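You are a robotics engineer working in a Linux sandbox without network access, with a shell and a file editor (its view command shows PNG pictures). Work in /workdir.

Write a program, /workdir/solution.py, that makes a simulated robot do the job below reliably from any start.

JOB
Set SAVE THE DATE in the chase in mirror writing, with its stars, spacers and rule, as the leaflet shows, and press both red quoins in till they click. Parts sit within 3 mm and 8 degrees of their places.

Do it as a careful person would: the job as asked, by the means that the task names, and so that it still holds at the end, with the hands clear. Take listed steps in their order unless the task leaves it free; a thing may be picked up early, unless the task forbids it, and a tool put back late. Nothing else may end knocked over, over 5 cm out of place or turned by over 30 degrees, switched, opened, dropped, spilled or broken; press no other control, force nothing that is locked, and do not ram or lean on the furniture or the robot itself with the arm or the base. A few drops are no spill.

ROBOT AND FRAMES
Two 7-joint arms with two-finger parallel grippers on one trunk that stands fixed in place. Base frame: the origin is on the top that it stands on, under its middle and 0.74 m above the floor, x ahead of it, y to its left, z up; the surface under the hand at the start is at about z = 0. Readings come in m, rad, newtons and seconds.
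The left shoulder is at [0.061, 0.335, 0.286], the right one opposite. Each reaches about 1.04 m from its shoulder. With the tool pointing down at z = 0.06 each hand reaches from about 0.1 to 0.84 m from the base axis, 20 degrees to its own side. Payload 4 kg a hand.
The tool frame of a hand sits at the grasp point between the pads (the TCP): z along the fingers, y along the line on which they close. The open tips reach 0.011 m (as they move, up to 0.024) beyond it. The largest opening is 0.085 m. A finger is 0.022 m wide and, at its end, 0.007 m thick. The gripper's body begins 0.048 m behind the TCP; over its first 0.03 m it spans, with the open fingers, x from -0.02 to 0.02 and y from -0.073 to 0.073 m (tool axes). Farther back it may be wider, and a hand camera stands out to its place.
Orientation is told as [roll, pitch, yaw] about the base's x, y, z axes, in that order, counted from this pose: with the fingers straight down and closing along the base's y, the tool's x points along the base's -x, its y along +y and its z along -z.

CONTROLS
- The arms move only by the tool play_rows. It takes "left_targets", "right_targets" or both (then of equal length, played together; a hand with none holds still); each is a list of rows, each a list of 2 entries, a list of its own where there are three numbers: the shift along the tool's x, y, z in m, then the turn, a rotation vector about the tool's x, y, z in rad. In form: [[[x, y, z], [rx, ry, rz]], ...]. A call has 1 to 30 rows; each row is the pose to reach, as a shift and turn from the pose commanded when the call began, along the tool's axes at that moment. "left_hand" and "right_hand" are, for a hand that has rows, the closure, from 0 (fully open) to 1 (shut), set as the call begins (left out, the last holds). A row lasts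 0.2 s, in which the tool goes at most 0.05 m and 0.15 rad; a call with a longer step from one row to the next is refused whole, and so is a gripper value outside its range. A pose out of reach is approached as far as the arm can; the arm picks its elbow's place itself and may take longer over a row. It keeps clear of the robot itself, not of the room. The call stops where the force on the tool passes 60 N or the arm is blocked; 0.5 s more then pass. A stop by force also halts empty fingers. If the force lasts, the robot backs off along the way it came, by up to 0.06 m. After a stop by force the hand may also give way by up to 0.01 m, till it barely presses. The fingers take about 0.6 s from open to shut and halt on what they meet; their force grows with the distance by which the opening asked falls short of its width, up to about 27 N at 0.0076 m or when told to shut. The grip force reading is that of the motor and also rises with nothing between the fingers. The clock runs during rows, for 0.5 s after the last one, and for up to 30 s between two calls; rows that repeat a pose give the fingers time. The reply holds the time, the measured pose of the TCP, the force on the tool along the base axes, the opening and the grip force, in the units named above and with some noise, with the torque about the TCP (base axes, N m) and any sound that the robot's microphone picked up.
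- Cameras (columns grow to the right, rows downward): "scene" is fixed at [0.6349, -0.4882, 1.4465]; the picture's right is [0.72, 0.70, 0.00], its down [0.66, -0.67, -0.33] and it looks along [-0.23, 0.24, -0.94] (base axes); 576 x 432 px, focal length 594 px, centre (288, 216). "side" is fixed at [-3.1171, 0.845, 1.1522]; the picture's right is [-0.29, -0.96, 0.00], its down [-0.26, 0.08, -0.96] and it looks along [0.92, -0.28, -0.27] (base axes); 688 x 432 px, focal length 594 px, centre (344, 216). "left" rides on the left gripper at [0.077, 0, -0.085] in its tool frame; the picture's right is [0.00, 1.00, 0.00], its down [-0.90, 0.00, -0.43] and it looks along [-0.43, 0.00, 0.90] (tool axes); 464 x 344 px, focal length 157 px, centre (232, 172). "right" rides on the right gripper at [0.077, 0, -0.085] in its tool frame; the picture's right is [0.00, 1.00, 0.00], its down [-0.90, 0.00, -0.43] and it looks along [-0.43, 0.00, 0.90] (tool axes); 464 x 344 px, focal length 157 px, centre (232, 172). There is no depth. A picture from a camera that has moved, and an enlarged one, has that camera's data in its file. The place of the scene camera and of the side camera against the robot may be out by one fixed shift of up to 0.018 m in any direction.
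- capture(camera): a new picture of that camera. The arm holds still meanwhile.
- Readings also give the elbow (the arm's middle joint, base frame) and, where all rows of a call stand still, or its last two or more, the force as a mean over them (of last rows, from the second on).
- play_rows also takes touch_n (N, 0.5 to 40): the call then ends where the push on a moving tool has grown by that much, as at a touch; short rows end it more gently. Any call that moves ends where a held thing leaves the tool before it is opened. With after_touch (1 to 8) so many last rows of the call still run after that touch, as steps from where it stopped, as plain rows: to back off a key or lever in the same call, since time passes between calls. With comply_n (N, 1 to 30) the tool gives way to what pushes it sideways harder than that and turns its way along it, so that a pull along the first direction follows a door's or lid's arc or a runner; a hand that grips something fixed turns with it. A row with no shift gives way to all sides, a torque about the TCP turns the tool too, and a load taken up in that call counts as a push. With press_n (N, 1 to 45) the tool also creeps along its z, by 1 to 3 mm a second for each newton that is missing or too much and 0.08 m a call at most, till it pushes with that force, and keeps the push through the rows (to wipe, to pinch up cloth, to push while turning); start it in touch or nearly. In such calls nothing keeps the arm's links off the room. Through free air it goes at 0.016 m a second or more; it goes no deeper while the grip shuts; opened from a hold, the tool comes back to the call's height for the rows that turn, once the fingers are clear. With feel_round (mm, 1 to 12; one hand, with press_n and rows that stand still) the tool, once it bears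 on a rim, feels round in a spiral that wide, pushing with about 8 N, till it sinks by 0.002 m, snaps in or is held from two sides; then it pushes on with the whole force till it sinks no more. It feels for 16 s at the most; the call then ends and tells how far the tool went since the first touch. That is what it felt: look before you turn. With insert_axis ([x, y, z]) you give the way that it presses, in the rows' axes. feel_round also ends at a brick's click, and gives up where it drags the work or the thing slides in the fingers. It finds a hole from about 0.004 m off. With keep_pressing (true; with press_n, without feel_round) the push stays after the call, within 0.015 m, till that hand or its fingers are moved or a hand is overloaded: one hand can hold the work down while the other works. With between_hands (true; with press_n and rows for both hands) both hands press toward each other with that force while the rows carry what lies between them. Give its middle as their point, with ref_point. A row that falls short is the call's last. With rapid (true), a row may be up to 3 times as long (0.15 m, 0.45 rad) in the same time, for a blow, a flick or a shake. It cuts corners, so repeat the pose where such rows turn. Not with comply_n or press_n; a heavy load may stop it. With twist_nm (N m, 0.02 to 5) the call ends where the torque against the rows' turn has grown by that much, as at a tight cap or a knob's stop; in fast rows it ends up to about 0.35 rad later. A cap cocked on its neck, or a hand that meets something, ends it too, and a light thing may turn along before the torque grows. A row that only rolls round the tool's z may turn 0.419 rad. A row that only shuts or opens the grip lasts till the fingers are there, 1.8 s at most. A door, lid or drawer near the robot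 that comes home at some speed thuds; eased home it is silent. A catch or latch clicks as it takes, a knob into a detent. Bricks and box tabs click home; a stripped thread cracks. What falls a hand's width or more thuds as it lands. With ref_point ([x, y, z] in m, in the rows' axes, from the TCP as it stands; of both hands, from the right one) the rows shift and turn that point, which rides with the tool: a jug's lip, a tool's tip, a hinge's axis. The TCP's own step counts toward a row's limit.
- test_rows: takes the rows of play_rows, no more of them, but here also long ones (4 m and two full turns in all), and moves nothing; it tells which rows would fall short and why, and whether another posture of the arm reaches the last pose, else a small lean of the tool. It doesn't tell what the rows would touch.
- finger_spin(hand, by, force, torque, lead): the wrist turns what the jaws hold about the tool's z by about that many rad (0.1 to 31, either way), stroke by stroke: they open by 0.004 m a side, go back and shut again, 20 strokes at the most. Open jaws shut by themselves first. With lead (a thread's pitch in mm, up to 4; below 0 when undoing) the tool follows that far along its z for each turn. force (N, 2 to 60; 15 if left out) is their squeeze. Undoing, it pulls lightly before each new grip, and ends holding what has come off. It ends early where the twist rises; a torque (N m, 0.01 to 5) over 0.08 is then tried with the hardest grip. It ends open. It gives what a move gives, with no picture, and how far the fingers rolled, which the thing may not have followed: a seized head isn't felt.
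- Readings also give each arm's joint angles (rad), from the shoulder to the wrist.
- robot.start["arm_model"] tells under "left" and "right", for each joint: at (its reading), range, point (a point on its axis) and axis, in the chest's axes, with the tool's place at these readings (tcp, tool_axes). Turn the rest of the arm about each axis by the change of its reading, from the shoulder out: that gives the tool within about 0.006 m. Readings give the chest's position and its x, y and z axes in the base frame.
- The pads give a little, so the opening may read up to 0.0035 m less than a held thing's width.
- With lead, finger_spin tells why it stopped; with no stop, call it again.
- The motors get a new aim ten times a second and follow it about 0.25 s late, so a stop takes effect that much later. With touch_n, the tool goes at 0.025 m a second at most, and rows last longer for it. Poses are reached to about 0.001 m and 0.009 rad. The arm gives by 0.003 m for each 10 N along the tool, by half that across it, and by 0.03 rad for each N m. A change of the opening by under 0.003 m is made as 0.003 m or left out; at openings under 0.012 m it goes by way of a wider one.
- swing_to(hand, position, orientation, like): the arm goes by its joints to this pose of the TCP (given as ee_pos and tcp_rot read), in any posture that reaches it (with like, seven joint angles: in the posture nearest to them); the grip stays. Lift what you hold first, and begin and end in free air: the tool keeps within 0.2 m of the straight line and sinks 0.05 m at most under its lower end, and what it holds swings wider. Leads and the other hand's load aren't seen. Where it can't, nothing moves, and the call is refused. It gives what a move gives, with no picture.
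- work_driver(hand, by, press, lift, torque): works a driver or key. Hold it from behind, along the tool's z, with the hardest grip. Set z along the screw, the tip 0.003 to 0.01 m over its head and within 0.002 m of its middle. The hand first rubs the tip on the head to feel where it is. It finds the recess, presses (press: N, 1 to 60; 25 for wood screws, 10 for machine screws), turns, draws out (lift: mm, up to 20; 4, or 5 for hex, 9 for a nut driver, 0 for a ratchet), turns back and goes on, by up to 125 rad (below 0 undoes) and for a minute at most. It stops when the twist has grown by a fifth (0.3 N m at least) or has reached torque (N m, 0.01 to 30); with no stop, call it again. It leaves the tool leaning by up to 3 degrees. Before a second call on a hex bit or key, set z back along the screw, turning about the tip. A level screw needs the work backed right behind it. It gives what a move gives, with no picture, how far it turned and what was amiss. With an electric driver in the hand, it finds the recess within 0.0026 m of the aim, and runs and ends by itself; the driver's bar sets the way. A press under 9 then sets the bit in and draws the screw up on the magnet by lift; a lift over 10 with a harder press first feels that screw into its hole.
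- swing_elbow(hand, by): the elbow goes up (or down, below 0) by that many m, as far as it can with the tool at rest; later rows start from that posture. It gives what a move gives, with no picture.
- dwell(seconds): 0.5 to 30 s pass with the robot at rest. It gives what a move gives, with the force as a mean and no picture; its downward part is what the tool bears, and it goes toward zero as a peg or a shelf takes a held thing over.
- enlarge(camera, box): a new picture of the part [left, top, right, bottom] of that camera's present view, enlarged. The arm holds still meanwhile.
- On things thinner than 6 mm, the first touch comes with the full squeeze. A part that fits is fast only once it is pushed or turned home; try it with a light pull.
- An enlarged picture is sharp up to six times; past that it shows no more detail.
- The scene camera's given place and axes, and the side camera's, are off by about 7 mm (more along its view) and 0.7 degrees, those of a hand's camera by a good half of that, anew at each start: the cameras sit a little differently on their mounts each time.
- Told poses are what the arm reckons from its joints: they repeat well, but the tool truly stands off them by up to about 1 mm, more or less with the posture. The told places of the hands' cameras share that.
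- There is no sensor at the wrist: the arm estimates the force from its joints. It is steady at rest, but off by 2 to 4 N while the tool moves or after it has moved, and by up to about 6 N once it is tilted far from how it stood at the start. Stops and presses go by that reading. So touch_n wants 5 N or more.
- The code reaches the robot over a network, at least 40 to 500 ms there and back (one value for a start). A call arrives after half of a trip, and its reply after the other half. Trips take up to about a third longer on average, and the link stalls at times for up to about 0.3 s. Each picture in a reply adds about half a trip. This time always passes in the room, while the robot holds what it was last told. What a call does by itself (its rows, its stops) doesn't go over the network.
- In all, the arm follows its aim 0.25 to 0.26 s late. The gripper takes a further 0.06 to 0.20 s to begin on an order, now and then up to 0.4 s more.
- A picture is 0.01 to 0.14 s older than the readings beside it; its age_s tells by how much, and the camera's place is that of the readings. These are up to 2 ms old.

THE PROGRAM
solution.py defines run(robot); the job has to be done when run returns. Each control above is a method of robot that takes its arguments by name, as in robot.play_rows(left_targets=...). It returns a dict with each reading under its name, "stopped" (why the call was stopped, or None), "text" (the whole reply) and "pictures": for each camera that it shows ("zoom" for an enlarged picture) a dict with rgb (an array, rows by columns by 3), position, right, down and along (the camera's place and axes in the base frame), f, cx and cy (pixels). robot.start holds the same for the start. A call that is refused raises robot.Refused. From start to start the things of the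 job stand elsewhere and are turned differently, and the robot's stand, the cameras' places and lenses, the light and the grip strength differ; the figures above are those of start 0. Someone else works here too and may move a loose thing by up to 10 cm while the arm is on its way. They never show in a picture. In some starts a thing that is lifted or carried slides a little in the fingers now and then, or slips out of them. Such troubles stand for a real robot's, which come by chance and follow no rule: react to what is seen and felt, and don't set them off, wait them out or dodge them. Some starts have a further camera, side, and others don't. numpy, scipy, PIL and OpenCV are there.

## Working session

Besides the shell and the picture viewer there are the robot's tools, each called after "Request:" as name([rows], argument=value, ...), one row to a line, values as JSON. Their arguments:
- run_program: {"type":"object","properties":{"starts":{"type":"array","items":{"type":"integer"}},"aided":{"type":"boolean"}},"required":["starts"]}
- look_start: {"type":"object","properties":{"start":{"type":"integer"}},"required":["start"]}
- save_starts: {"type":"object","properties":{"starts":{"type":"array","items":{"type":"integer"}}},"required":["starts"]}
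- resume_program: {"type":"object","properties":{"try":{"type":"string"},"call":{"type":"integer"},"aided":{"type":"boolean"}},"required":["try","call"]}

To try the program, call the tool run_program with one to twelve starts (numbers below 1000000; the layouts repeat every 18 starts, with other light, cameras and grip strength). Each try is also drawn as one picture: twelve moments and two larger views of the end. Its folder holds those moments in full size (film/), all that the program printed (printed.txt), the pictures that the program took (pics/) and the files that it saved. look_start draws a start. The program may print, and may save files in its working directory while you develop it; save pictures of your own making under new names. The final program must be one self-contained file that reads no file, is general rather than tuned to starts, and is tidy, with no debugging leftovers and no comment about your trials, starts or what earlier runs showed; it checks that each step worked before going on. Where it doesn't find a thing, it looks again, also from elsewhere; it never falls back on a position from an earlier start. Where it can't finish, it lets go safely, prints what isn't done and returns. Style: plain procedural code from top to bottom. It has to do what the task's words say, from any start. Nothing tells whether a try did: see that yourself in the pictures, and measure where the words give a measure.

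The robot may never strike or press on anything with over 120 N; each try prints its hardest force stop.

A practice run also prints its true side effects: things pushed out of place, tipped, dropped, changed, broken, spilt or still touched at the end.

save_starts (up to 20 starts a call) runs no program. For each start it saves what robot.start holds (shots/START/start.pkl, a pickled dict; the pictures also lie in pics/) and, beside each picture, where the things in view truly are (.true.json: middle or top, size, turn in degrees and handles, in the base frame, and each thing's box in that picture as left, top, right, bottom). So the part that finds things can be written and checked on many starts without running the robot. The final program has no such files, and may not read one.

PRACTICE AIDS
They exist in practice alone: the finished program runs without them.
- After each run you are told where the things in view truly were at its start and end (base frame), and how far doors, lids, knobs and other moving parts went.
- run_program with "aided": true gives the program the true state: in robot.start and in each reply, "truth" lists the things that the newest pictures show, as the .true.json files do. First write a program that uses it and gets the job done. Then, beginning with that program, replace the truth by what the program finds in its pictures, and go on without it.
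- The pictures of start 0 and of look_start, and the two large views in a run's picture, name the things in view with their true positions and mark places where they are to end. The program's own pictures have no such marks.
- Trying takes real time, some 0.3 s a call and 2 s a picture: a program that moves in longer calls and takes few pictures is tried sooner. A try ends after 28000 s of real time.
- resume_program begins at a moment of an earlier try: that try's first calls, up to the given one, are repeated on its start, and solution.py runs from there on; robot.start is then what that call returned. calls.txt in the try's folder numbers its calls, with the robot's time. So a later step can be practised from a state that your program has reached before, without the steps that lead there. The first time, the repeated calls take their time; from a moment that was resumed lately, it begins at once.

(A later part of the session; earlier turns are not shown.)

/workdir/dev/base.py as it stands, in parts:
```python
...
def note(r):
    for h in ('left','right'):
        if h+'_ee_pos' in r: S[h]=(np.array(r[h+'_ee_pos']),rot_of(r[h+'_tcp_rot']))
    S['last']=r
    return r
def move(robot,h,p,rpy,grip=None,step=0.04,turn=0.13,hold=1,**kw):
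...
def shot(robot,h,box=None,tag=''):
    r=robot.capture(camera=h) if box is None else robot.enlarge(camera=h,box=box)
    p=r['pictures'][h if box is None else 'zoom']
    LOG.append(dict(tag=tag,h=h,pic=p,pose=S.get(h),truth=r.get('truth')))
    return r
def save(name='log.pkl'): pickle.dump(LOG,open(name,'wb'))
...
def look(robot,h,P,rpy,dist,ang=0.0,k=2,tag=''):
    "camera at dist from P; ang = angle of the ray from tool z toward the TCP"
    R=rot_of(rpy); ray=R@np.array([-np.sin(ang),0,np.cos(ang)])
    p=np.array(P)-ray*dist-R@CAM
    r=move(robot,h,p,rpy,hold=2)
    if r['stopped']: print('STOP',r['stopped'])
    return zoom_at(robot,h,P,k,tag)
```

View /workdir/v/a.png

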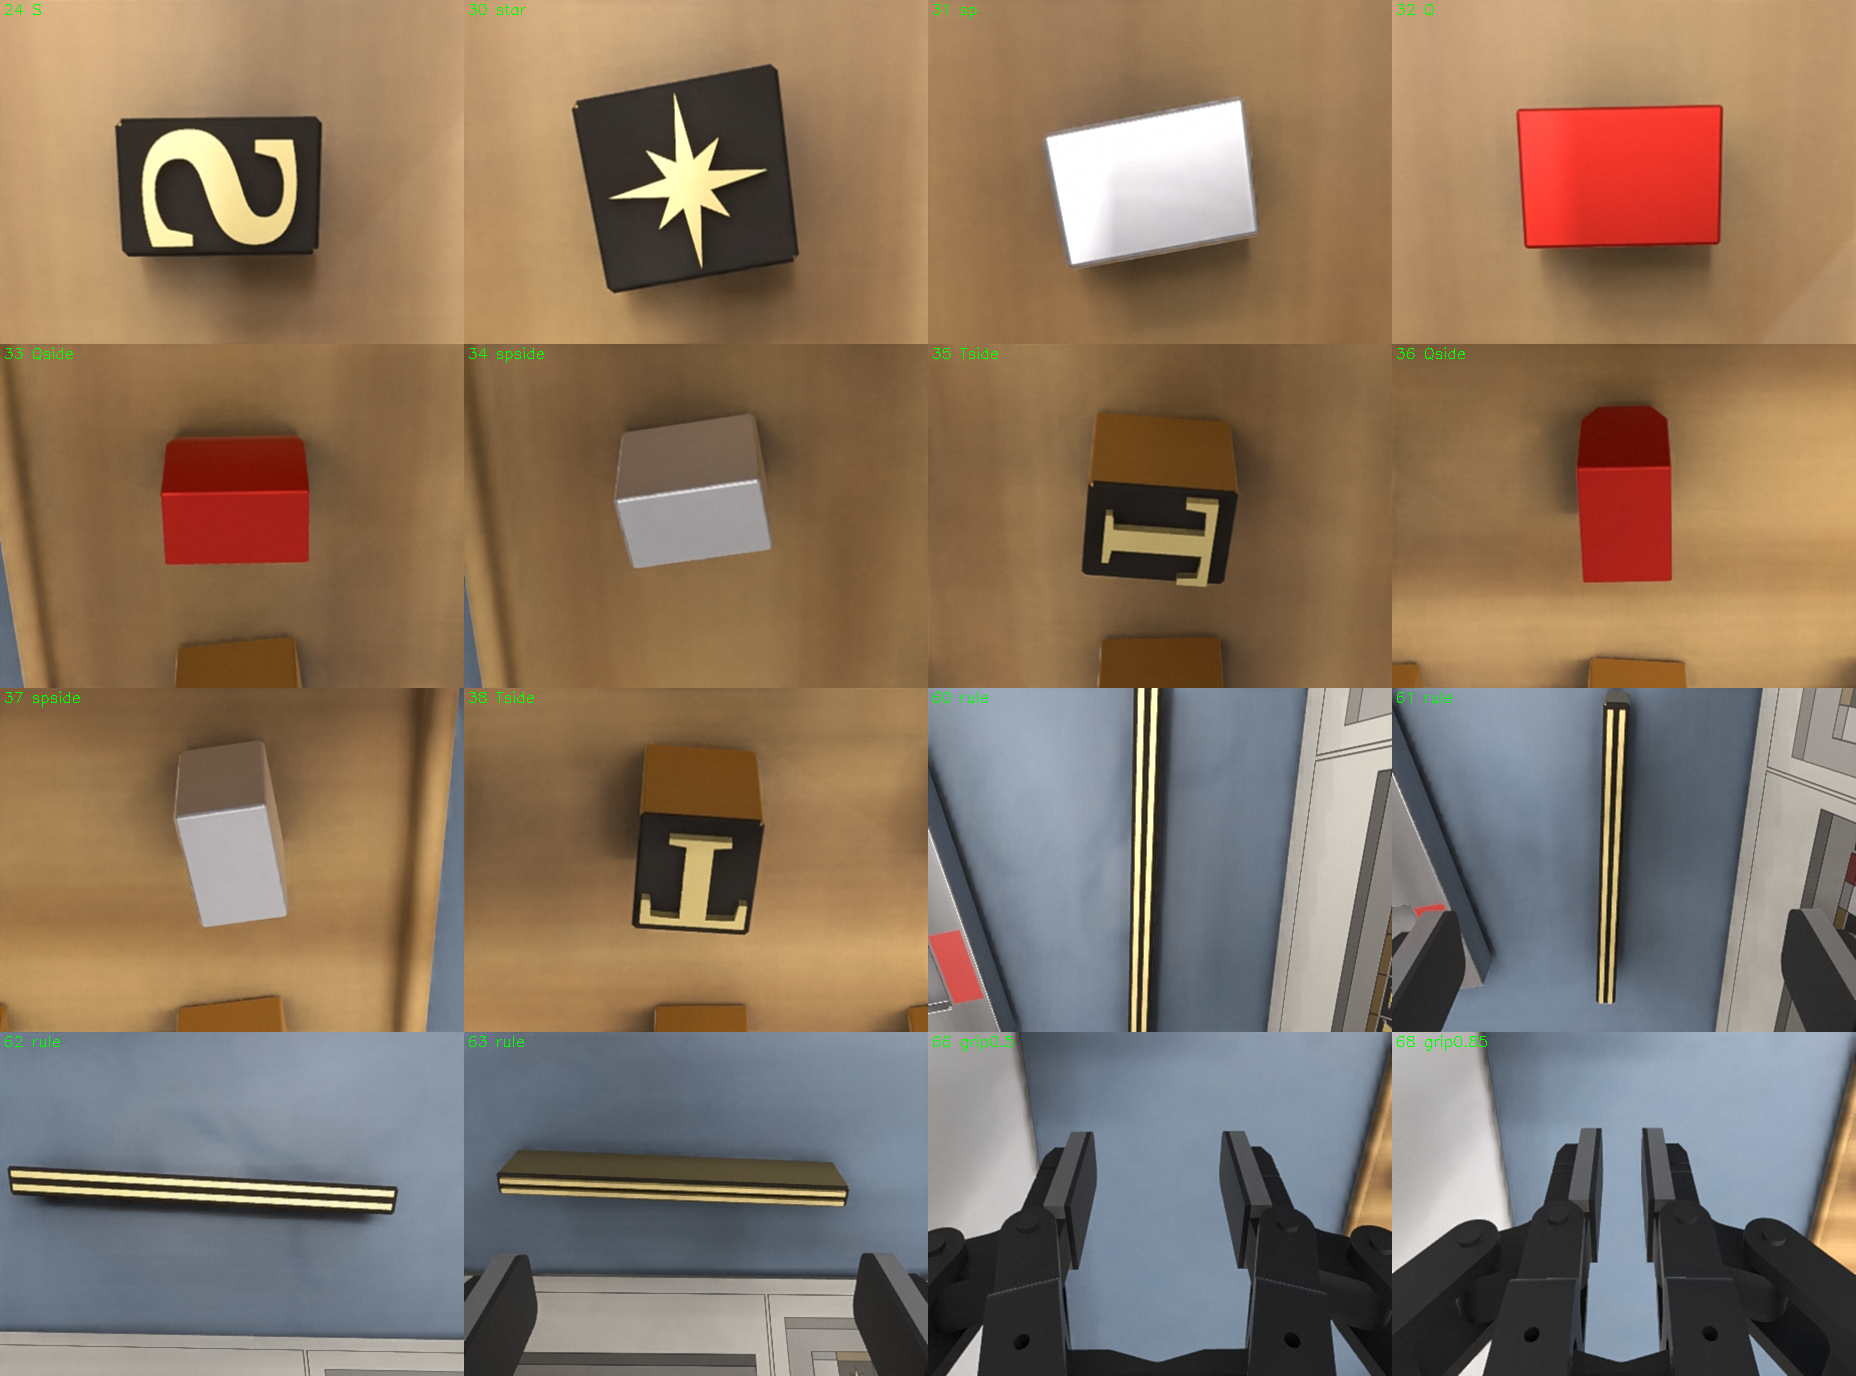

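View /workdir/v/b.png

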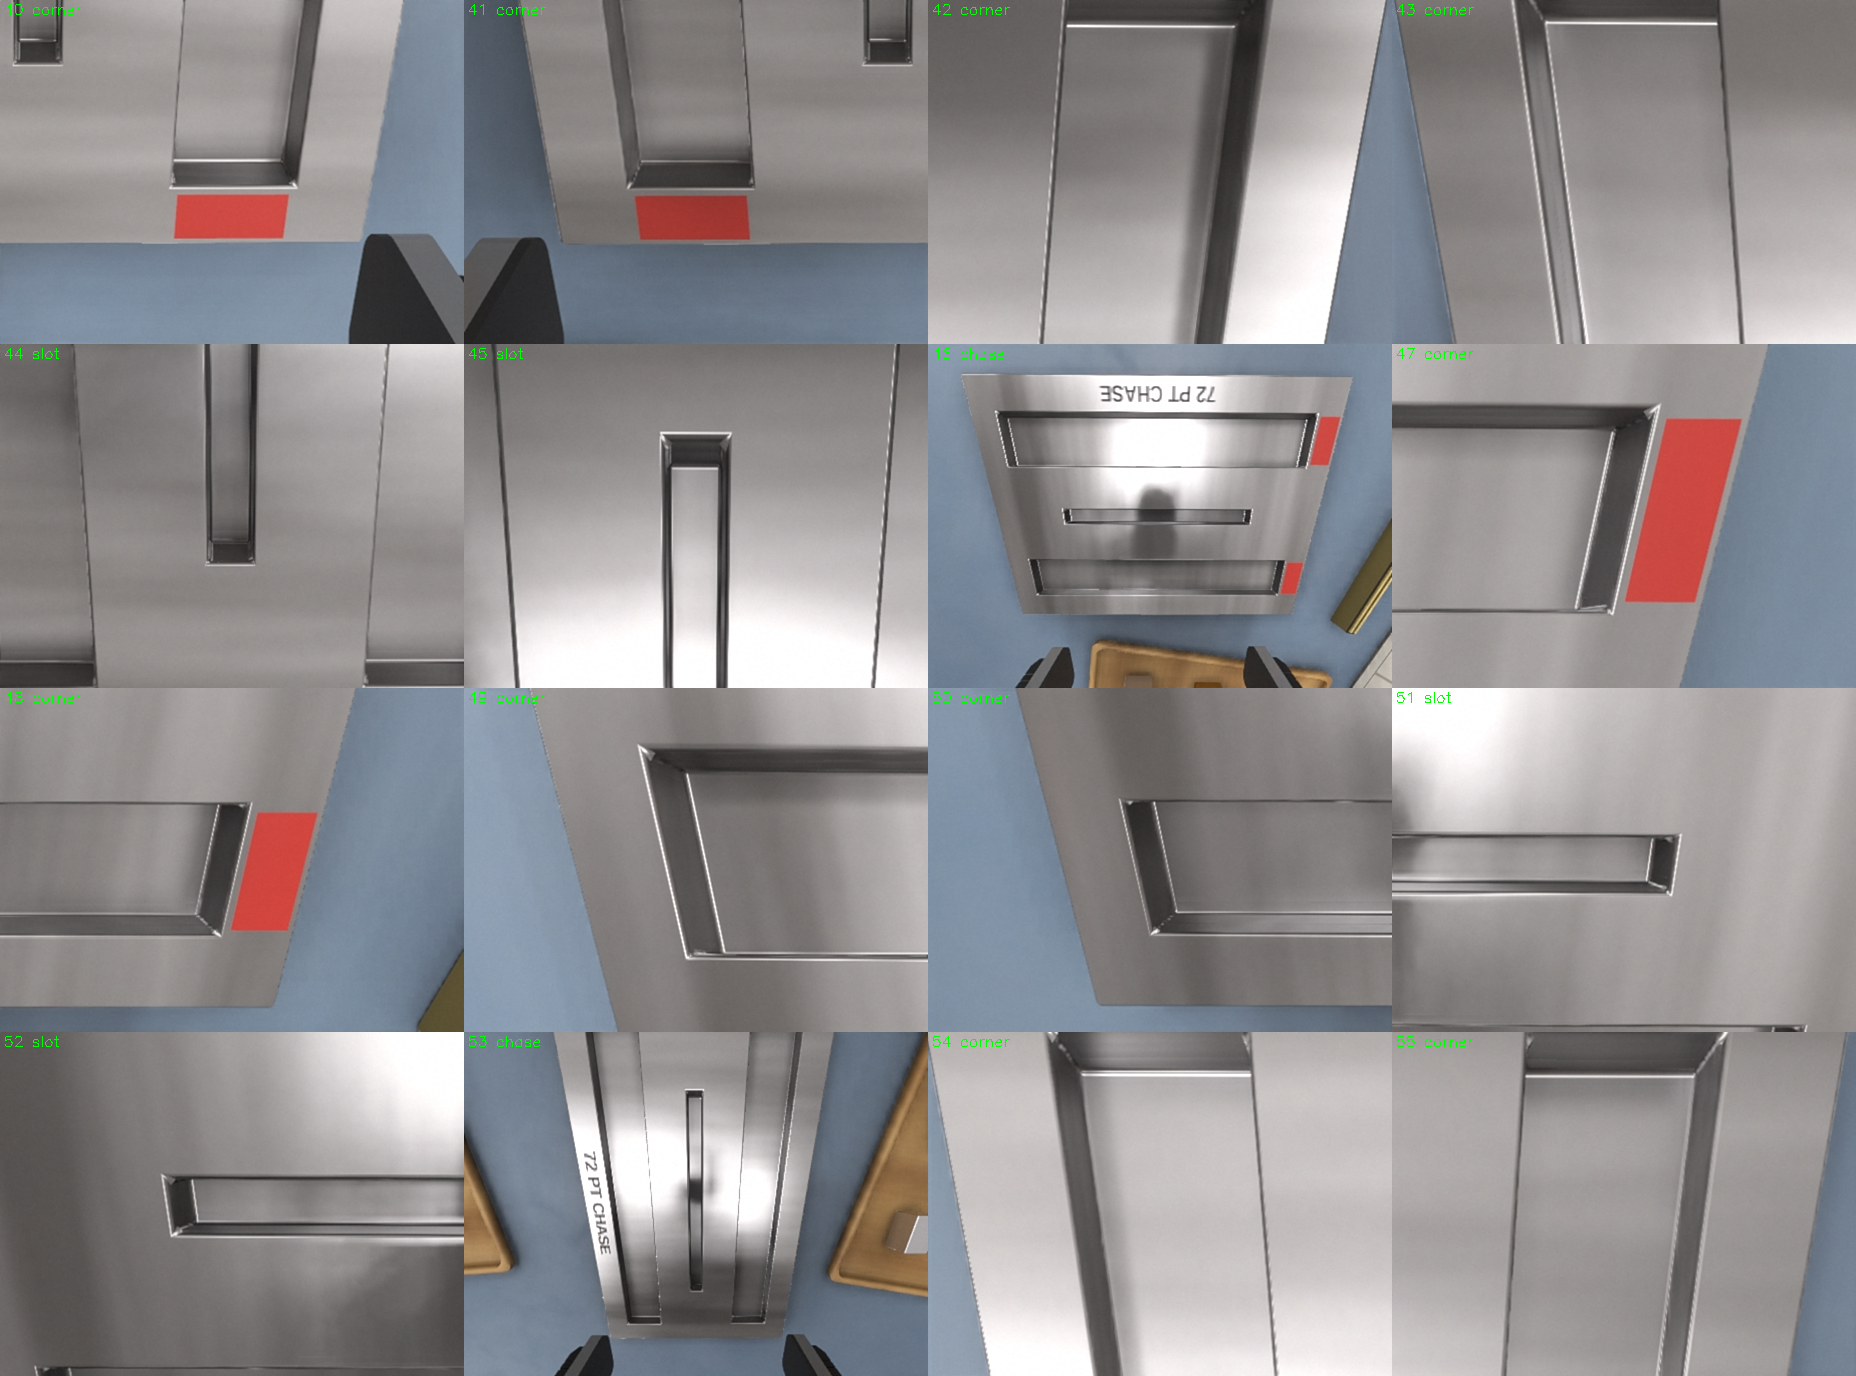

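```bash
cd /workdir; cat > dev/geo.py <<'E'
import numpy as np, cv2, pickle
from scipy.spatial.transform import Rotation as Rot
from scipy.optimize import least_squares
def cam(pic,x=None):
    R=np.stack([pic['right'],pic['down'],pic['along']],1); U,_,V=np.linalg.svd(R); R=U@V
    p=np.array(pic['position']); f=pic['f']
    if x is not None:
        p=p+R@x[:3]; R=R@Rot.from_rotvec(x[3:6]).as_matrix()
        if len(x)>6: f=f*(1+x[6])
    return dict(p=p,R=R,f=f,c=np.array([pic['cx'],pic['cy']])-0.5,rgb=pic['rgb'],k=(x[7] if x is not None and len(x)>7 else 0))
def proj(c,P):
    d=(np.asarray(P)-c['p'])@c['R']; n=d[...,:2]/d[...,2:]
    n=n*(1+c['k']*(n**2).sum(-1,keepdims=True))
    return c['c']+c['f']*n
def plan(c,P,yaw,res,w,h,img=None):
    "columns along direction yaw, rows along -(yaw+90)"
    a=np.array([np.cos(yaw),np.sin(yaw),0]); b=np.array([np.sin(yaw),-np.cos(yaw),0])
    j,i=np.meshgrid(np.arange(w)-(w-1)/2,np.arange(h)-(h-1)/2)
    G=np.asarray(P)+res*(j[...,None]*a+i[...,None]*b)
    uv=proj(c,G).astype(np.float32)
    return cv2.remap(np.ascontiguousarray(c['rgb'] if img is None else img),uv[...,0],uv[...,1],cv2.INTER_CUBIC),G,uv
E
cat > dev/ba1.py <<'E'
import sys; sys.path.insert(0,'dev')
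from geo import *
L=pickle.load(open('runs/005_start1/log.pkl','rb'))
print({k:v for k,v in L[24]['pic'].items() if k!='rgb'})
B=dict(S=[0.404,-0.248],T=[0.404,-0.306],H=[0.405,-0.364],E=[0.47,-0.305],R=[0.47,-0.247],D=[0.469,-0.189],star=[0.403,-0.19])
x=np.zeros(8); P={n:np.array(B[n]+[0.028]) for n in B}; res=0.0002
def gold(im): 
    g=im[...,1].astype(np.float32); lo,hi=np.percentile(g,[15,97]); return np.clip(((g-lo)/(hi-lo)-0.55)/0.35,0,1).astype(np.float32)
for it in range(4):
    T={};obs=[]
    for e in L:
        if e['tag'] in B:
            n=e['tag']; c=cam(e['pic'],x)
            im,G,uv=plan(c,P[n],0,res,200,200); m=(cv2.GaussianBlur(im[...,1],(0,0),1)>190).astype(np.uint8)
            k,lab,st,ce=cv2.connectedComponentsWithStats(m); b=1+np.argmax(st[1:,4]); cc=G[lab==b].mean(0)
            im,G,uv=plan(c,cc,0,res,200,200); m=(cv2.GaussianBlur(im[...,1],(0,0),1)>190).astype(np.uint8)
            k,lab,st,ce=cv2.connectedComponentsWithStats(m); b=1+np.argmax(st[1:,4])
            T[n]=cv2.GaussianBlur((lab==b).astype(np.float32),(0,0),1.5)[30:170,30:170]; P[n]=cc; obs.append((e,n,proj(c,cc)))
    for e in L:
        if e['tag'] in ('tray',):
            c=cam(e['pic'],x)
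            for n in B:
                im,G,uv=plan(c,P[n],0,res,240,240)
                if uv[50:190,50:190].min()<0 or uv[50:190,50:190,0].max()>463 or uv[50:190,50:190,1].max()>343: continue
                g=im[...,1].astype(np.float32)
                mask=cv2.dilate((T[n]>0.5).astype(np.uint8),np.ones((11,11),np.uint8)).astype(np.float32)
                s=cv2.matchTemplate(g,T[n],cv2.TM_CCOEFF_NORMED,mask=mask); s[~np.isfinite(s)]=0
                i,j=np.unravel_index(s.argmax(),s.shape)
                if s.max()<0.75 or min(i,j)<1 or max(i,j)>99: continue
                di=.5*(s[i-1,j]-s[i+1,j])/(s[i-1,j]-2*s[i,j]+s[i+1,j]); dj=.5*(s[i,j-1]-s[i,j+1])/(s[i,j-1]-2*s[i,j]+s[i,j+1])
                obs.append((e,n,proj(c,P[n]+res*np.array([j+dj-50,-(i+di-50),0]))))
    names=list(B)
    for free in ([6,7,8] if it==3 else [6]):
        def f(v):
            xx=np.r_[v[:free],np.zeros(8-free)]; Q=v[free:].reshape(-1,3); r=[]
            for e,n,uv in obs:
                c=cam(e['pic'],xx); q=Q[names.index(n)]; r.append((proj(c,q)-uv)/c['f']*np.linalg.norm(q-c['p'])*1000)
            return np.concatenate(r)
        s=least_squares(f,np.r_[x[:free],np.concatenate([P[n] for n in names])],x_scale=0.001,loss='soft_l1',f_scale=0.3)
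        print(it,free,len(obs),np.round(s.x[:free]*1000,2),'rms mm',np.sqrt((s.fun**2).mean()),np.round(s.x[free+2::3]*1000,2))
        if free==6:
            x=np.r_[s.x[:6],0,0]; P={n:s.x[6+3*i:9+3*i] for i,n in enumerate(names)}; r6=s.fun.reshape(-1,2)
print({n:np.round(P[n]*1000,1) for n in P})
for i,e in enumerate(L):
    k=[j for j,o in enumerate(obs) if o[0] is e]
    if k: print(i,len(k),np.round(r6[k].mean(0),2),np.round(r6[k].std(0),2))
np.save('dev/x1.npy',x)
E
python3 dev/ba1.py
```

```text
{'position': array([ 0.4025, -0.2486,  0.1532]), 'right': array([ 1.e+00,  2.e-03, -6.e-04]), 'down': array([ 0.002 , -0.9031,  0.4295]), 'along': array([ 4.000e-04, -4.295e-01, -9.031e-01]), 'f': 948.7, 'cx': 229.0, 'cy': 633.0, 'age_s': 0.031}
0 6 68 [ 0.23  0.65 -4.47 -1.83  3.25  6.26] rms mm 0.13751707375211394 [27.97 28.17 28.04 27.97 27.89 27.48 27.96]
1 6 68 [ 0.23  0.66 -4.48 -1.78  3.24  6.3 ] rms mm 0.1375062337961716 [28.02 28.18 28.04 27.97 27.89 27.49 27.96]
2 6 68 [ 0.23  0.66 -4.47 -1.77  3.26  6.31] rms mm 0.13779787789114395 [28.02 28.18 28.03 27.98 27.9  27.49 27.95]
3 6 68 [ 0.23  0.66 -4.47 -1.75  3.25  6.29] rms mm 0.13813425164974835 [28.02 28.17 28.03 27.99 27.89 27.48 27.95]
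3 7 68 [ 0.21  0.73 -4.74 -1.3   3.37  6.18  1.86] rms mm 0.13770004525518018 [28.02 28.19 28.   27.99 27.86 27.38 27.93]
3 8 68 [ 0.23  0.49 -4.21 -2.64  3.3   6.33  0.16 -5.79] rms mm 0.13149786918677586 [28.06 28.23 28.   28.03 27.84 27.53 27.95]
{'S': array([ 402.3, -248.5,   28. ]), 'T': array([ 404.5, -306.3,   28.2]), 'H': array([ 403.9, -364.2,   28. ]), 'E': array([ 468.9, -306.6,   28. ]), 'R': array([ 468.4, -248.6,   27.9]), 'D': array([ 467.7, -189. ,   27.5]), 'star': array([ 401.7, -190.4,   27.9])}
0 7 [-0.13 -0.02] [0.09 0.05]
2 6 [ 0.06 -0.04] [0.05 0.08]
4 5 [0.13 0.02] [0.01 0.04]
6 5 [-0.13 -0.13] [0.03 0.03]
8 3 [0.14 0.01] [0.03 0.07]
10 5 [-0.09 -0.05] [0.03 0.05]
12 5 [0.04 0.31] [0.02 0.05]
14 5 [-0.17 -0.17] [0.03 0.06]
16 5 [ 0.07 -0.23] [0.06 0.04]
18 4 [0.08 0.13] [0.03 0.01]
20 4 [-0.12 -0.  ] [0.09 0.06]
22 7 [0.11 0.11] [0.03 0.14]
24 1 [0.26 0.2 ] [0. 0.]
25 1 [0.01 0.23] [0. 0.]
26 1 [ 0.01 -0.08] [0. 0.]
27 1 [0.03 0.11] [0. 0.]
28 1 [-0.05 -0.11] [0. 0.]
29 1 [-0.09  0.14] [0. 0.]
30 1 [-0.12  0.02] [0. 0.]
```

```bash
cd /workdir; cat > dev/m1.py <<'E'
import sys; sys.path.insert(0,'dev')
from geo import *
L=pickle.load(open('runs/005_start1/log.pkl','rb')); x=np.load('dev/x1.npy')
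yaw=np.radians(-169); C=np.array([0.3265,-0.0405,0.018])
# fit outline
def axes(y): return np.array([np.cos(y),np.sin(y),0]),np.array([-np.sin(y),np.cos(y),0])
def prof(c,P0,d,n,s,half,res=0.00005,ch=None):
    t=np.arange(-half,half,res); G=P0+t[None,:,None]*n+np.asarray(s)[:,None,None]*d
    uv=proj(c,G).astype(np.float32)
    if uv.min()<1 or uv[...,0].max()>462 or uv[...,1].max()>342: return t,None
    im=cv2.remap(np.ascontiguousarray(c['rgb']),uv[...,0],uv[...,1],cv2.INTER_CUBIC).astype(float)
    return t,im.mean(0)
ex,ey=axes(yaw)
for i in (40,41,47,48,54,55,56,57):
    c=cam(L[i]['pic'],x)
    for sy in (-1,1):
        im,G,uv=plan(c,C-0.098*ex+sy*0.04*ey,yaw,0.0001,300,500); im=im.astype(float)
        red=im[...,0]-im[...,1]; m=red>red.max()/2
        if red.max()<60: continue
        q=(G[m]-C)@np.stack([ex,ey],1)*1000
        print(i,sy,'red centre',q.mean(0).round(2),'size',(q.std(0)*12**.5).round(2))
rows=[]
for i in (46,47,48,49,50,51,52):
    c=cam(L[i]['pic'],x)
ims=[]
for i,(a,b) in {40:(-.088,.04),47:(-.088,.04),49:(.088,.04),50:(.088,-.04),44:(-.045,0),45:(.045,0),51:(-.045,0),52:(.045,0)}.items():
    c=cam(L[i]['pic'],x)
    best=None
    for sb in (1,-1):
        P=C+a*ex+sb*b*ey; u=proj(c,P)
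        if 0<u[0]<464 and 0<u[1]<344: best=P; bb=sb*b
    im,G,uv=plan(c,best,yaw,0.0001,451,451); im=im[...,::-1].copy()
    for k in range(-20,21,5):
        cv2.line(im,(225+k*10,0),(225+k*10,8),(0,255,0)); cv2.line(im,(0,225+k*10),(8,225+k*10),(0,255,0))
        cv2.putText(im,f'{a*1000+k:.0f}',(225+k*10-12,20),0,0.35,(0,255,0)); cv2.putText(im,f'{bb*1000-k:.0f}',(10,228+k*10),0,0.35,(0,255,0))
    print(i,'camera in chase frame',((c['p']-C)@np.stack([ex,ey,[0,0,1]],1)*1000).round(1))
    ims.append(im)
cv2.imwrite('v/a.png',np.vstack([np.hstack(ims[:4]),np.hstack(ims[4:])]))
E
python3 dev/m1.py
```

```text
40 -1 red centre [-96.62 -41.53] size [11.25 23.93]
41 1 red centre [-95.92  42.24] size [11.2  23.86]
47 -1 red centre [-96.2  -41.96] size [11.3  23.87]
48 1 red centre [-95.65  41.9 ] size [11.32 23.91]
40 camera in chase frame [ 17.5   1.6 173. ]
47 camera in chase frame [  0.5 -19.  173. ]
49 camera in chase frame [  0.5 -19.  173. ]
50 camera in chase frame [  0.5 -19.  173. ]
44 camera in chase frame [ 17.5   1.6 173.1]
45 camera in chase frame [ 17.5   1.6 173.1]
51 camera in chase frame [  0.5 -19.  173. ]
52 camera in chase frame [  0.5 -19.  173. ]
```

View /workdir/v/a.png

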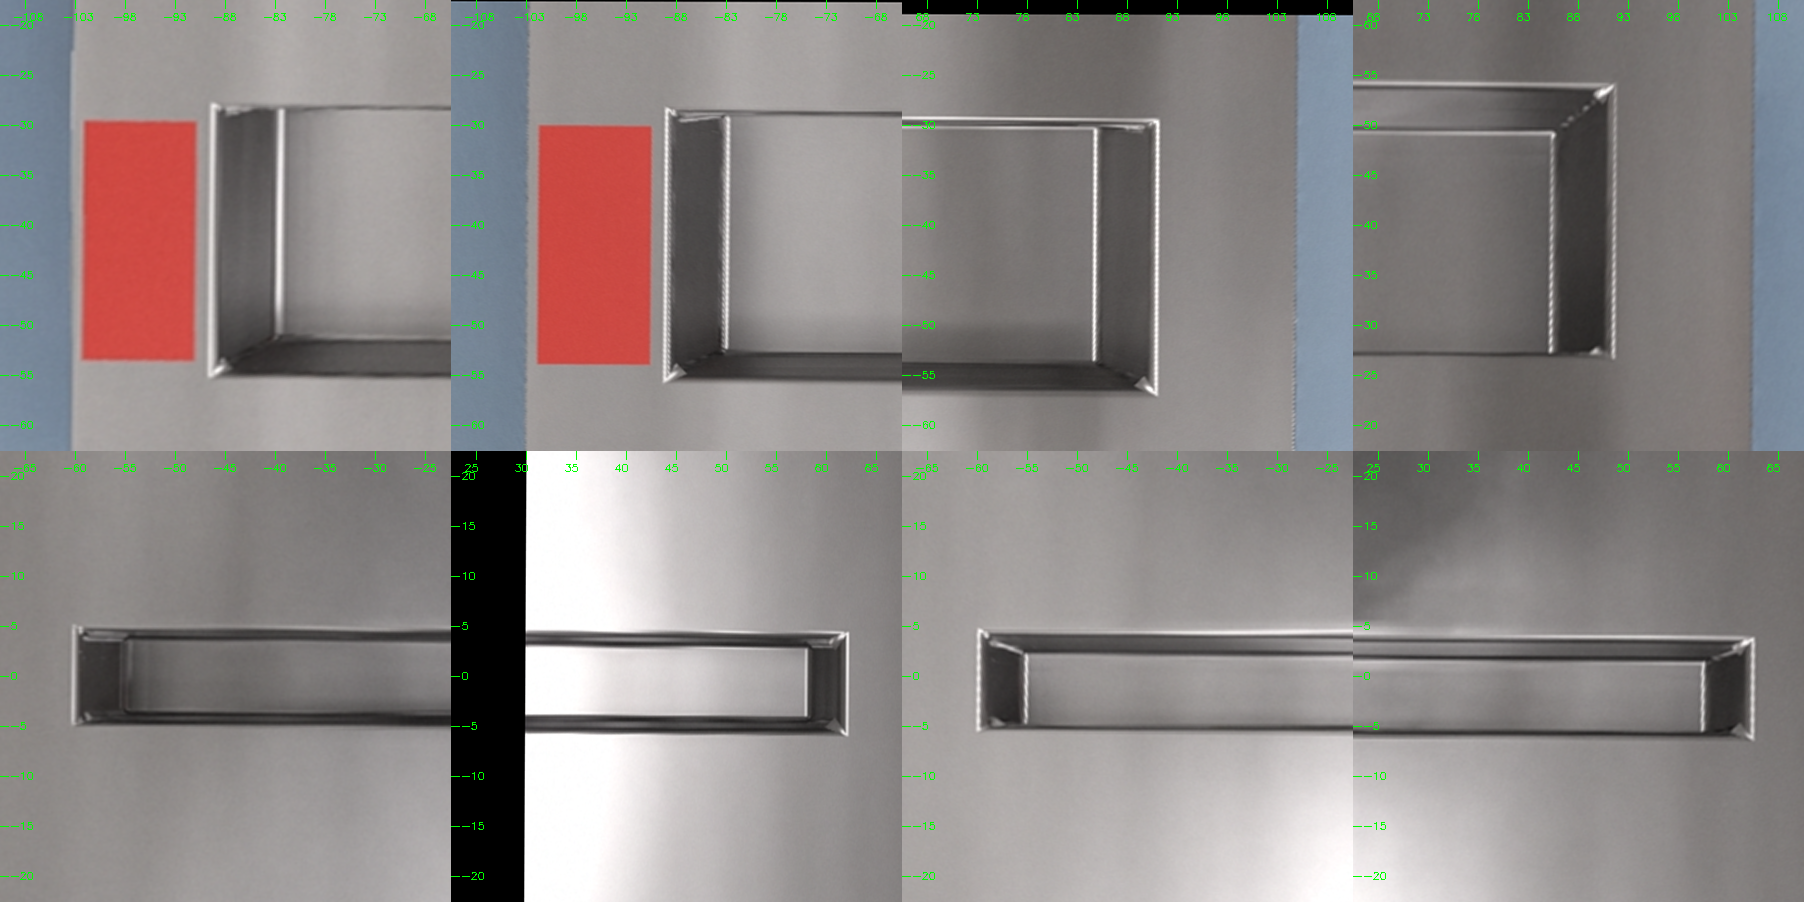

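```bash
cd /workdir; fc-list 2>/dev/null | grep -i -E "serif|times" | head -5; cat > dev/plans.py <<'E'
import sys; sys.path.insert(0,'dev')
from geo import *
ims=[]
for s in range(18):
    d=pickle.load(open(f'shots/{s}/start.pkl','rb'))
    acc=np.zeros((260,450,3)); best=np.full((260,450),1e9)
    for h in ('left','right'):
        c=cam(d['pictures'][h]); im,G,uv=plan(c,[0.36,0.03,0.01],-np.pi/2,0.003,450,260)
        ok=(uv[...,0]>1)&(uv[...,0]<462)&(uv[...,1]>1)&(uv[...,1]<342)&(((G-c['p'])@c['R'][:,2])>0)
        dark=(uv[...,1]>195)&(im.max(-1)<75)
        cost=np.linalg.norm(G-c['p'],axis=-1)+cv2.dilate(dark.astype(np.uint8),np.ones((5,5)))*5; cost[~ok]=1e9
        m=cost<best; acc[m]=im[m]; best[m]=cost[m]
    im=acc.astype(np.uint8)[...,::-1].copy()
    for y in (.33,-.33): cv2.circle(im,(int(225-(y-.03)/.003),int(130-(.06-.36)/.003)),15,(0,0,255))
    cv2.putText(im,str(s),(3,18),0,0.6,(0,255,0),2); ims.append(im)
ims+= [ims[0]*0]*2
cv2.imwrite('v/a.png',np.vstack([np.hstack(ims[i*4:i*4+4]) for i in range(5)]))
E
python3 dev/plans.py
```

```text
(no output)
```

View /workdir/v/a.png

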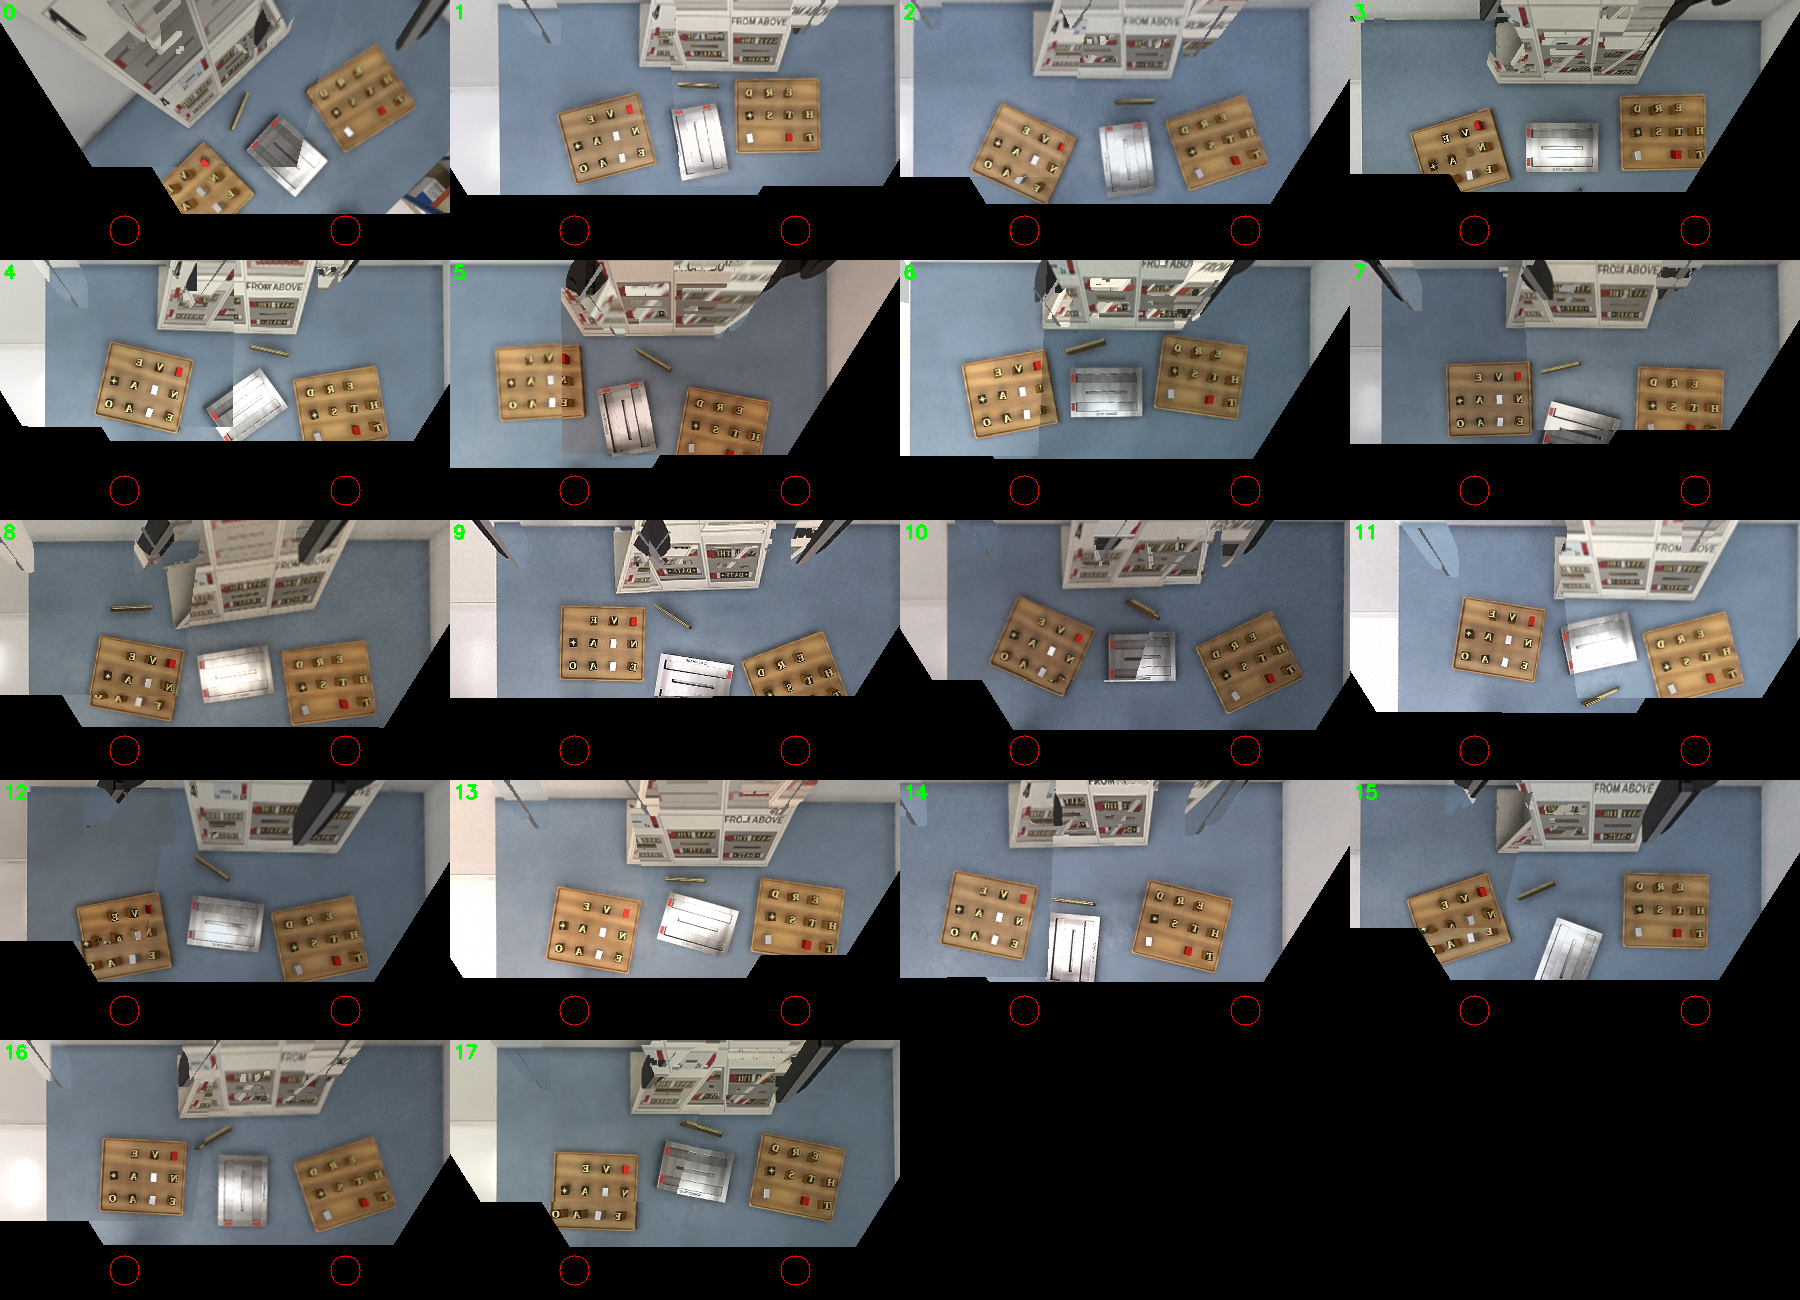

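```bash
cd /workdir; cat dev/base.py - > solution.py <<'E'
def run(robot):
    note(robot.start)
    move(robot,'right',[0.30,-0.45,0.3],[0,0,0])
    h='left'
    T=[0.33,0.24,0.028]
    for rpy,d,a in [([0,0,0],.2,.1),([0,0,0],.15,.3),([0,0,.8],.2,0),([0,0,1.57],.2,.1),([0,0,1.57],.15,-.2),([0,0,1.57],.15,.3),([0.3,0,1.57],.2,.1),([-0.3,0,1.57],.2,.1),([0,-0.3,1.57],.2,.1),([0,0,2.3],.2,0.1),([0,0,2.9],.2,0),([0,0,1.57],.25,.2)]:
        look(robot,h,T,rpy,d,a,2,'tray')
    for n,P in dict(A=[0.26,0.252],A2=[0.323,0.269],V=[0.402,0.229],E=[0.387,0.285],E2=[0.289,0.14],star=[0.309,0.325],O=[0.245,0.308],N=[0.353,0.156],sp=[0.338,0.213],Q=[0.417,0.172]).items():
        look(robot,h,P+[0.028],[0,0,1.57],0.125,0,6,n)
    for yaw in (1.57,0,3.14):
      for n,P in dict(Q=[0.417,0.172],sp=[0.338,0.213],A=[0.323,0.269]).items():
        look(robot,h,P+[0.02],[0,0,yaw],0.17,0.7,6,n+'side')
    move(robot,h,[0.35,0.1,0.12],[0,0,1.57])
    for yaw,a in ((1.57,0),(1.57,0.55),(0,0),(0,0.55)):
        look(robot,h,[0.497,-0.035,0.02],[0,0,yaw],0.17,a,2.5,'rule')
    move(robot,h,[0.35,0.0,0.30],[0,0,0])
    move(robot,h,[0.35,0.0,0.30],[0,-0.7,0]); shot(robot,h,None,'leaf')
    move(robot,h,[0.35,0.2,0.30],[0,-0.7,0]); shot(robot,h,None,'leaf')
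    move(robot,h,[0.35,0.35,0.30],[0,-0.7,-0.7]); shot(robot,h,None,'leaf')
    move(robot,h,[0.3,0.45,0.1],[0,0,1.57])
    for g in (0.5,0.7,0.9,1):
        r=move(robot,h,[0.3,0.45,0.032],[0,0,1.57],grip=g,hold=4); f0=r['left_mean force']
        r=move(robot,h,[0.3,0.45,0.015],[0,0,1.57],step=0.001,touch_n=6)
        print(g,r['left_grip_width'],r['stopped'],r['left_ee_pos'],r['left_wrist_force'],f0,r['clock'])
        r=note(robot.dwell(seconds=0.6)); print(r['left_ee_pos'],r['left_mean force'])
        for k in range(3):
            r=note(robot.play_rows(left_targets=[[[0,0,-0.0007],[0,0,0]]]*3)); print(r['left_ee_pos'],r['left_mean force'])
    r=robot.test_rows(left_targets=[[[0,0,-0.1],[0,0,0]],[[0,0,-0.1],[0,0,2.5]],[[0.9,0,-0.1],[0,0,0]]]); print(r)
    save()
E
```

```text
(no output)
```

Request:
run_program(starts=[1])

```text
start 1: the program ran to its end; ended at 131 s after 105 calls; force stops 0; side effects: none; picture: runs/006_start1/film.png
truly, at the start (base frame, m): type chase middle [0.327, -0.04, 0.009], turned -169.0 degrees; letter s block middle [0.404, -0.248, 0.017], turned -90.0 degrees; letter a block middle [0.26, 0.252, 0.017], turned -68.0 degrees; letter v block middle [0.402, 0.229, 0.017], turned -78.0 degrees; letter e block middle [0.387, 0.285, 0.017], turned -74.0 degrees; spacer block middle [0.337, -0.191, 0.015], turned -80.0 degrees; letter t block middle [0.404, -0.306, 0.017], turned -95.0 degrees; letter h block middle [0.405, -0.364, 0.017], turned -89.0 degrees; letter e block middle [0.47, -0.305, 0.017], turned -90.0 degrees; spacer block middle [0.338, 0.213, 0.015], turned -76.0 degrees; star block middle [0.309, 0.325, 0.017], turned -71.0 degrees; letter d block middle [0.469, -0.189, 0.017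], turned -98.0 degrees; letter a block middle [0.323, 0.269, 0.017], turned -81.0 degrees; letter t block middle [0.339, -0.365, 0.017], turned -83.0 degrees; letter e block middle [0.289, 0.14, 0.017], turned -82.0 degrees; star block middle [0.403, -0.19, 0.017], turned -81.0 degrees
truly, at the end (base frame, m): type chase middle [0.327, -0.04, 0.009], turned -169.0 degrees; letter s block middle [0.404, -0.248, 0.017], turned -90.0 degrees; letter a block middle [0.26, 0.252, 0.017], turned -68.0 degrees; letter v block middle [0.402, 0.229, 0.017], turned -78.0 degrees; letter e block middle [0.387, 0.285, 0.017], turned -74.0 degrees; spacer block middle [0.337, -0.191, 0.015], turned -80.0 degrees; letter t block middle [0.404, -0.306, 0.017], turned -95.0 degrees; letter h block middle [0.405, -0.364, 0.017], turned -89.0 degrees; letter e block middle [0.47, -0.305, 0.017], turned -90.0 degrees; spacer block middle [0.338, 0.213, 0.015], turned -76.0 degrees; star block middle [0.309, 0.325, 0.017], turned -71.0 degrees; letter d block middle [0.469, -0.189, 0.017], turned -98.0 degrees; letter a block middle [0.323, 0.269, 0.017], turned -81.0 degrees; letter t block middle [0.339, -0.365, 0.017], turned -83.0 degrees; letter e block middle [0.289, 0.14, 0.017], turned -82.0 degrees; star block middle [0.403, -0.19, 0.017], turned -81.0 degrees
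0.5 0.0429 stopped in row 14 (left hand): the force on the tool changed by as much as was asked; the commanded pose now lies on the row's line, as far along as the tool got [0.3005, 0.4499, 0.0221] [0.3, 0.2, 1.6] [0.19, 0.24, 0.4] 98.6
[0.3004, 0.4499, 0.0222] [0.32, 0.05, 1.32]
[0.3003, 0.4499, 0.0231] [-0.39, -0.27, 0.18]
[0.3003, 0.4499, 0.0231] [-0.43, -0.28, 0.01]
[0.3005, 0.45, 0.0241] [-0.4, 0.08, -0.48]
0.7 0.0259 stopped in row 11 (left hand): the force on the tool changed by as much as was asked; the commanded pose now lies on the row's line, as far along as the tool got [0.3, 0.4497, 0.024] [-0.7, -0.3, 0.3] [-0.29, -0.88, -1.64] 107.7
[0.3, 0.4498, 0.024] [-0.66, -0.46, 0.31]
[0.2998, 0.4499, 0.0248] [-0.44, -0.03, -0.38]
[0.2998, 0.4498, 0.0248] [-0.36, 0.06, -0.51]
[0.2999, 0.4498, 0.026] [-0.37, 0.03, -0.77]
0.9 0.008 stopped in row 10 (left hand): the force on the tool changed by as much as was asked; the commanded pose now lies on the row's line, as far along as the tool got [0.3001, 0.4507, 0.0242] [1.3, 0.7, 0.8] [0.76, -0.56, -1.42] 116.6
[0.3001, 0.4506, 0.0242] [1.32, 0.73, 0.61]
[0.2997, 0.4503, 0.0247] [0.95, 0.6, 0.07]
[0.2996, 0.4504, 0.0256] [0.99, 0.53, -0.19]
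[0.2996, 0.4504, 0.0256] [0.98, 0.53, -0.22]
1 0.0 stopped in row 11 (left hand): the force on the tool changed by as much as was asked; the commanded pose now lies on the row's line, as far along as the tool got [0.3003, 0.4501, 0.0238] [0.6, -0.5, 2.2] [0.48, 0.08, -1.85] 125.7
[0.3003, 0.4501, 0.0239] [0.6, -0.61, 1.79]
[0.3003, 0.4497, 0.0243] [0.95, -0.53, 0.64]
[0.3001, 0.4498, 0.0252] [1.18, -0.46, 0.14]
[0.3001, 0.4498, 0.0252] [1.22, -0.43, 0.07]
{'stopped': None, 'text': 'left hand would fall short: row 3 (row 3: joint 1 at its end (1 is at the shoulder); short by 0.515 m and 1.431 rad; no clear posture reaches the last pose from here)', 'left hand would fall short': 'row 3 (row 3: joint 1 at its end (1 is at the shoulder); short by 0.515 m and 1.431 rad; no clear posture reaches the last pose from here)', 'pictures': {}}
```

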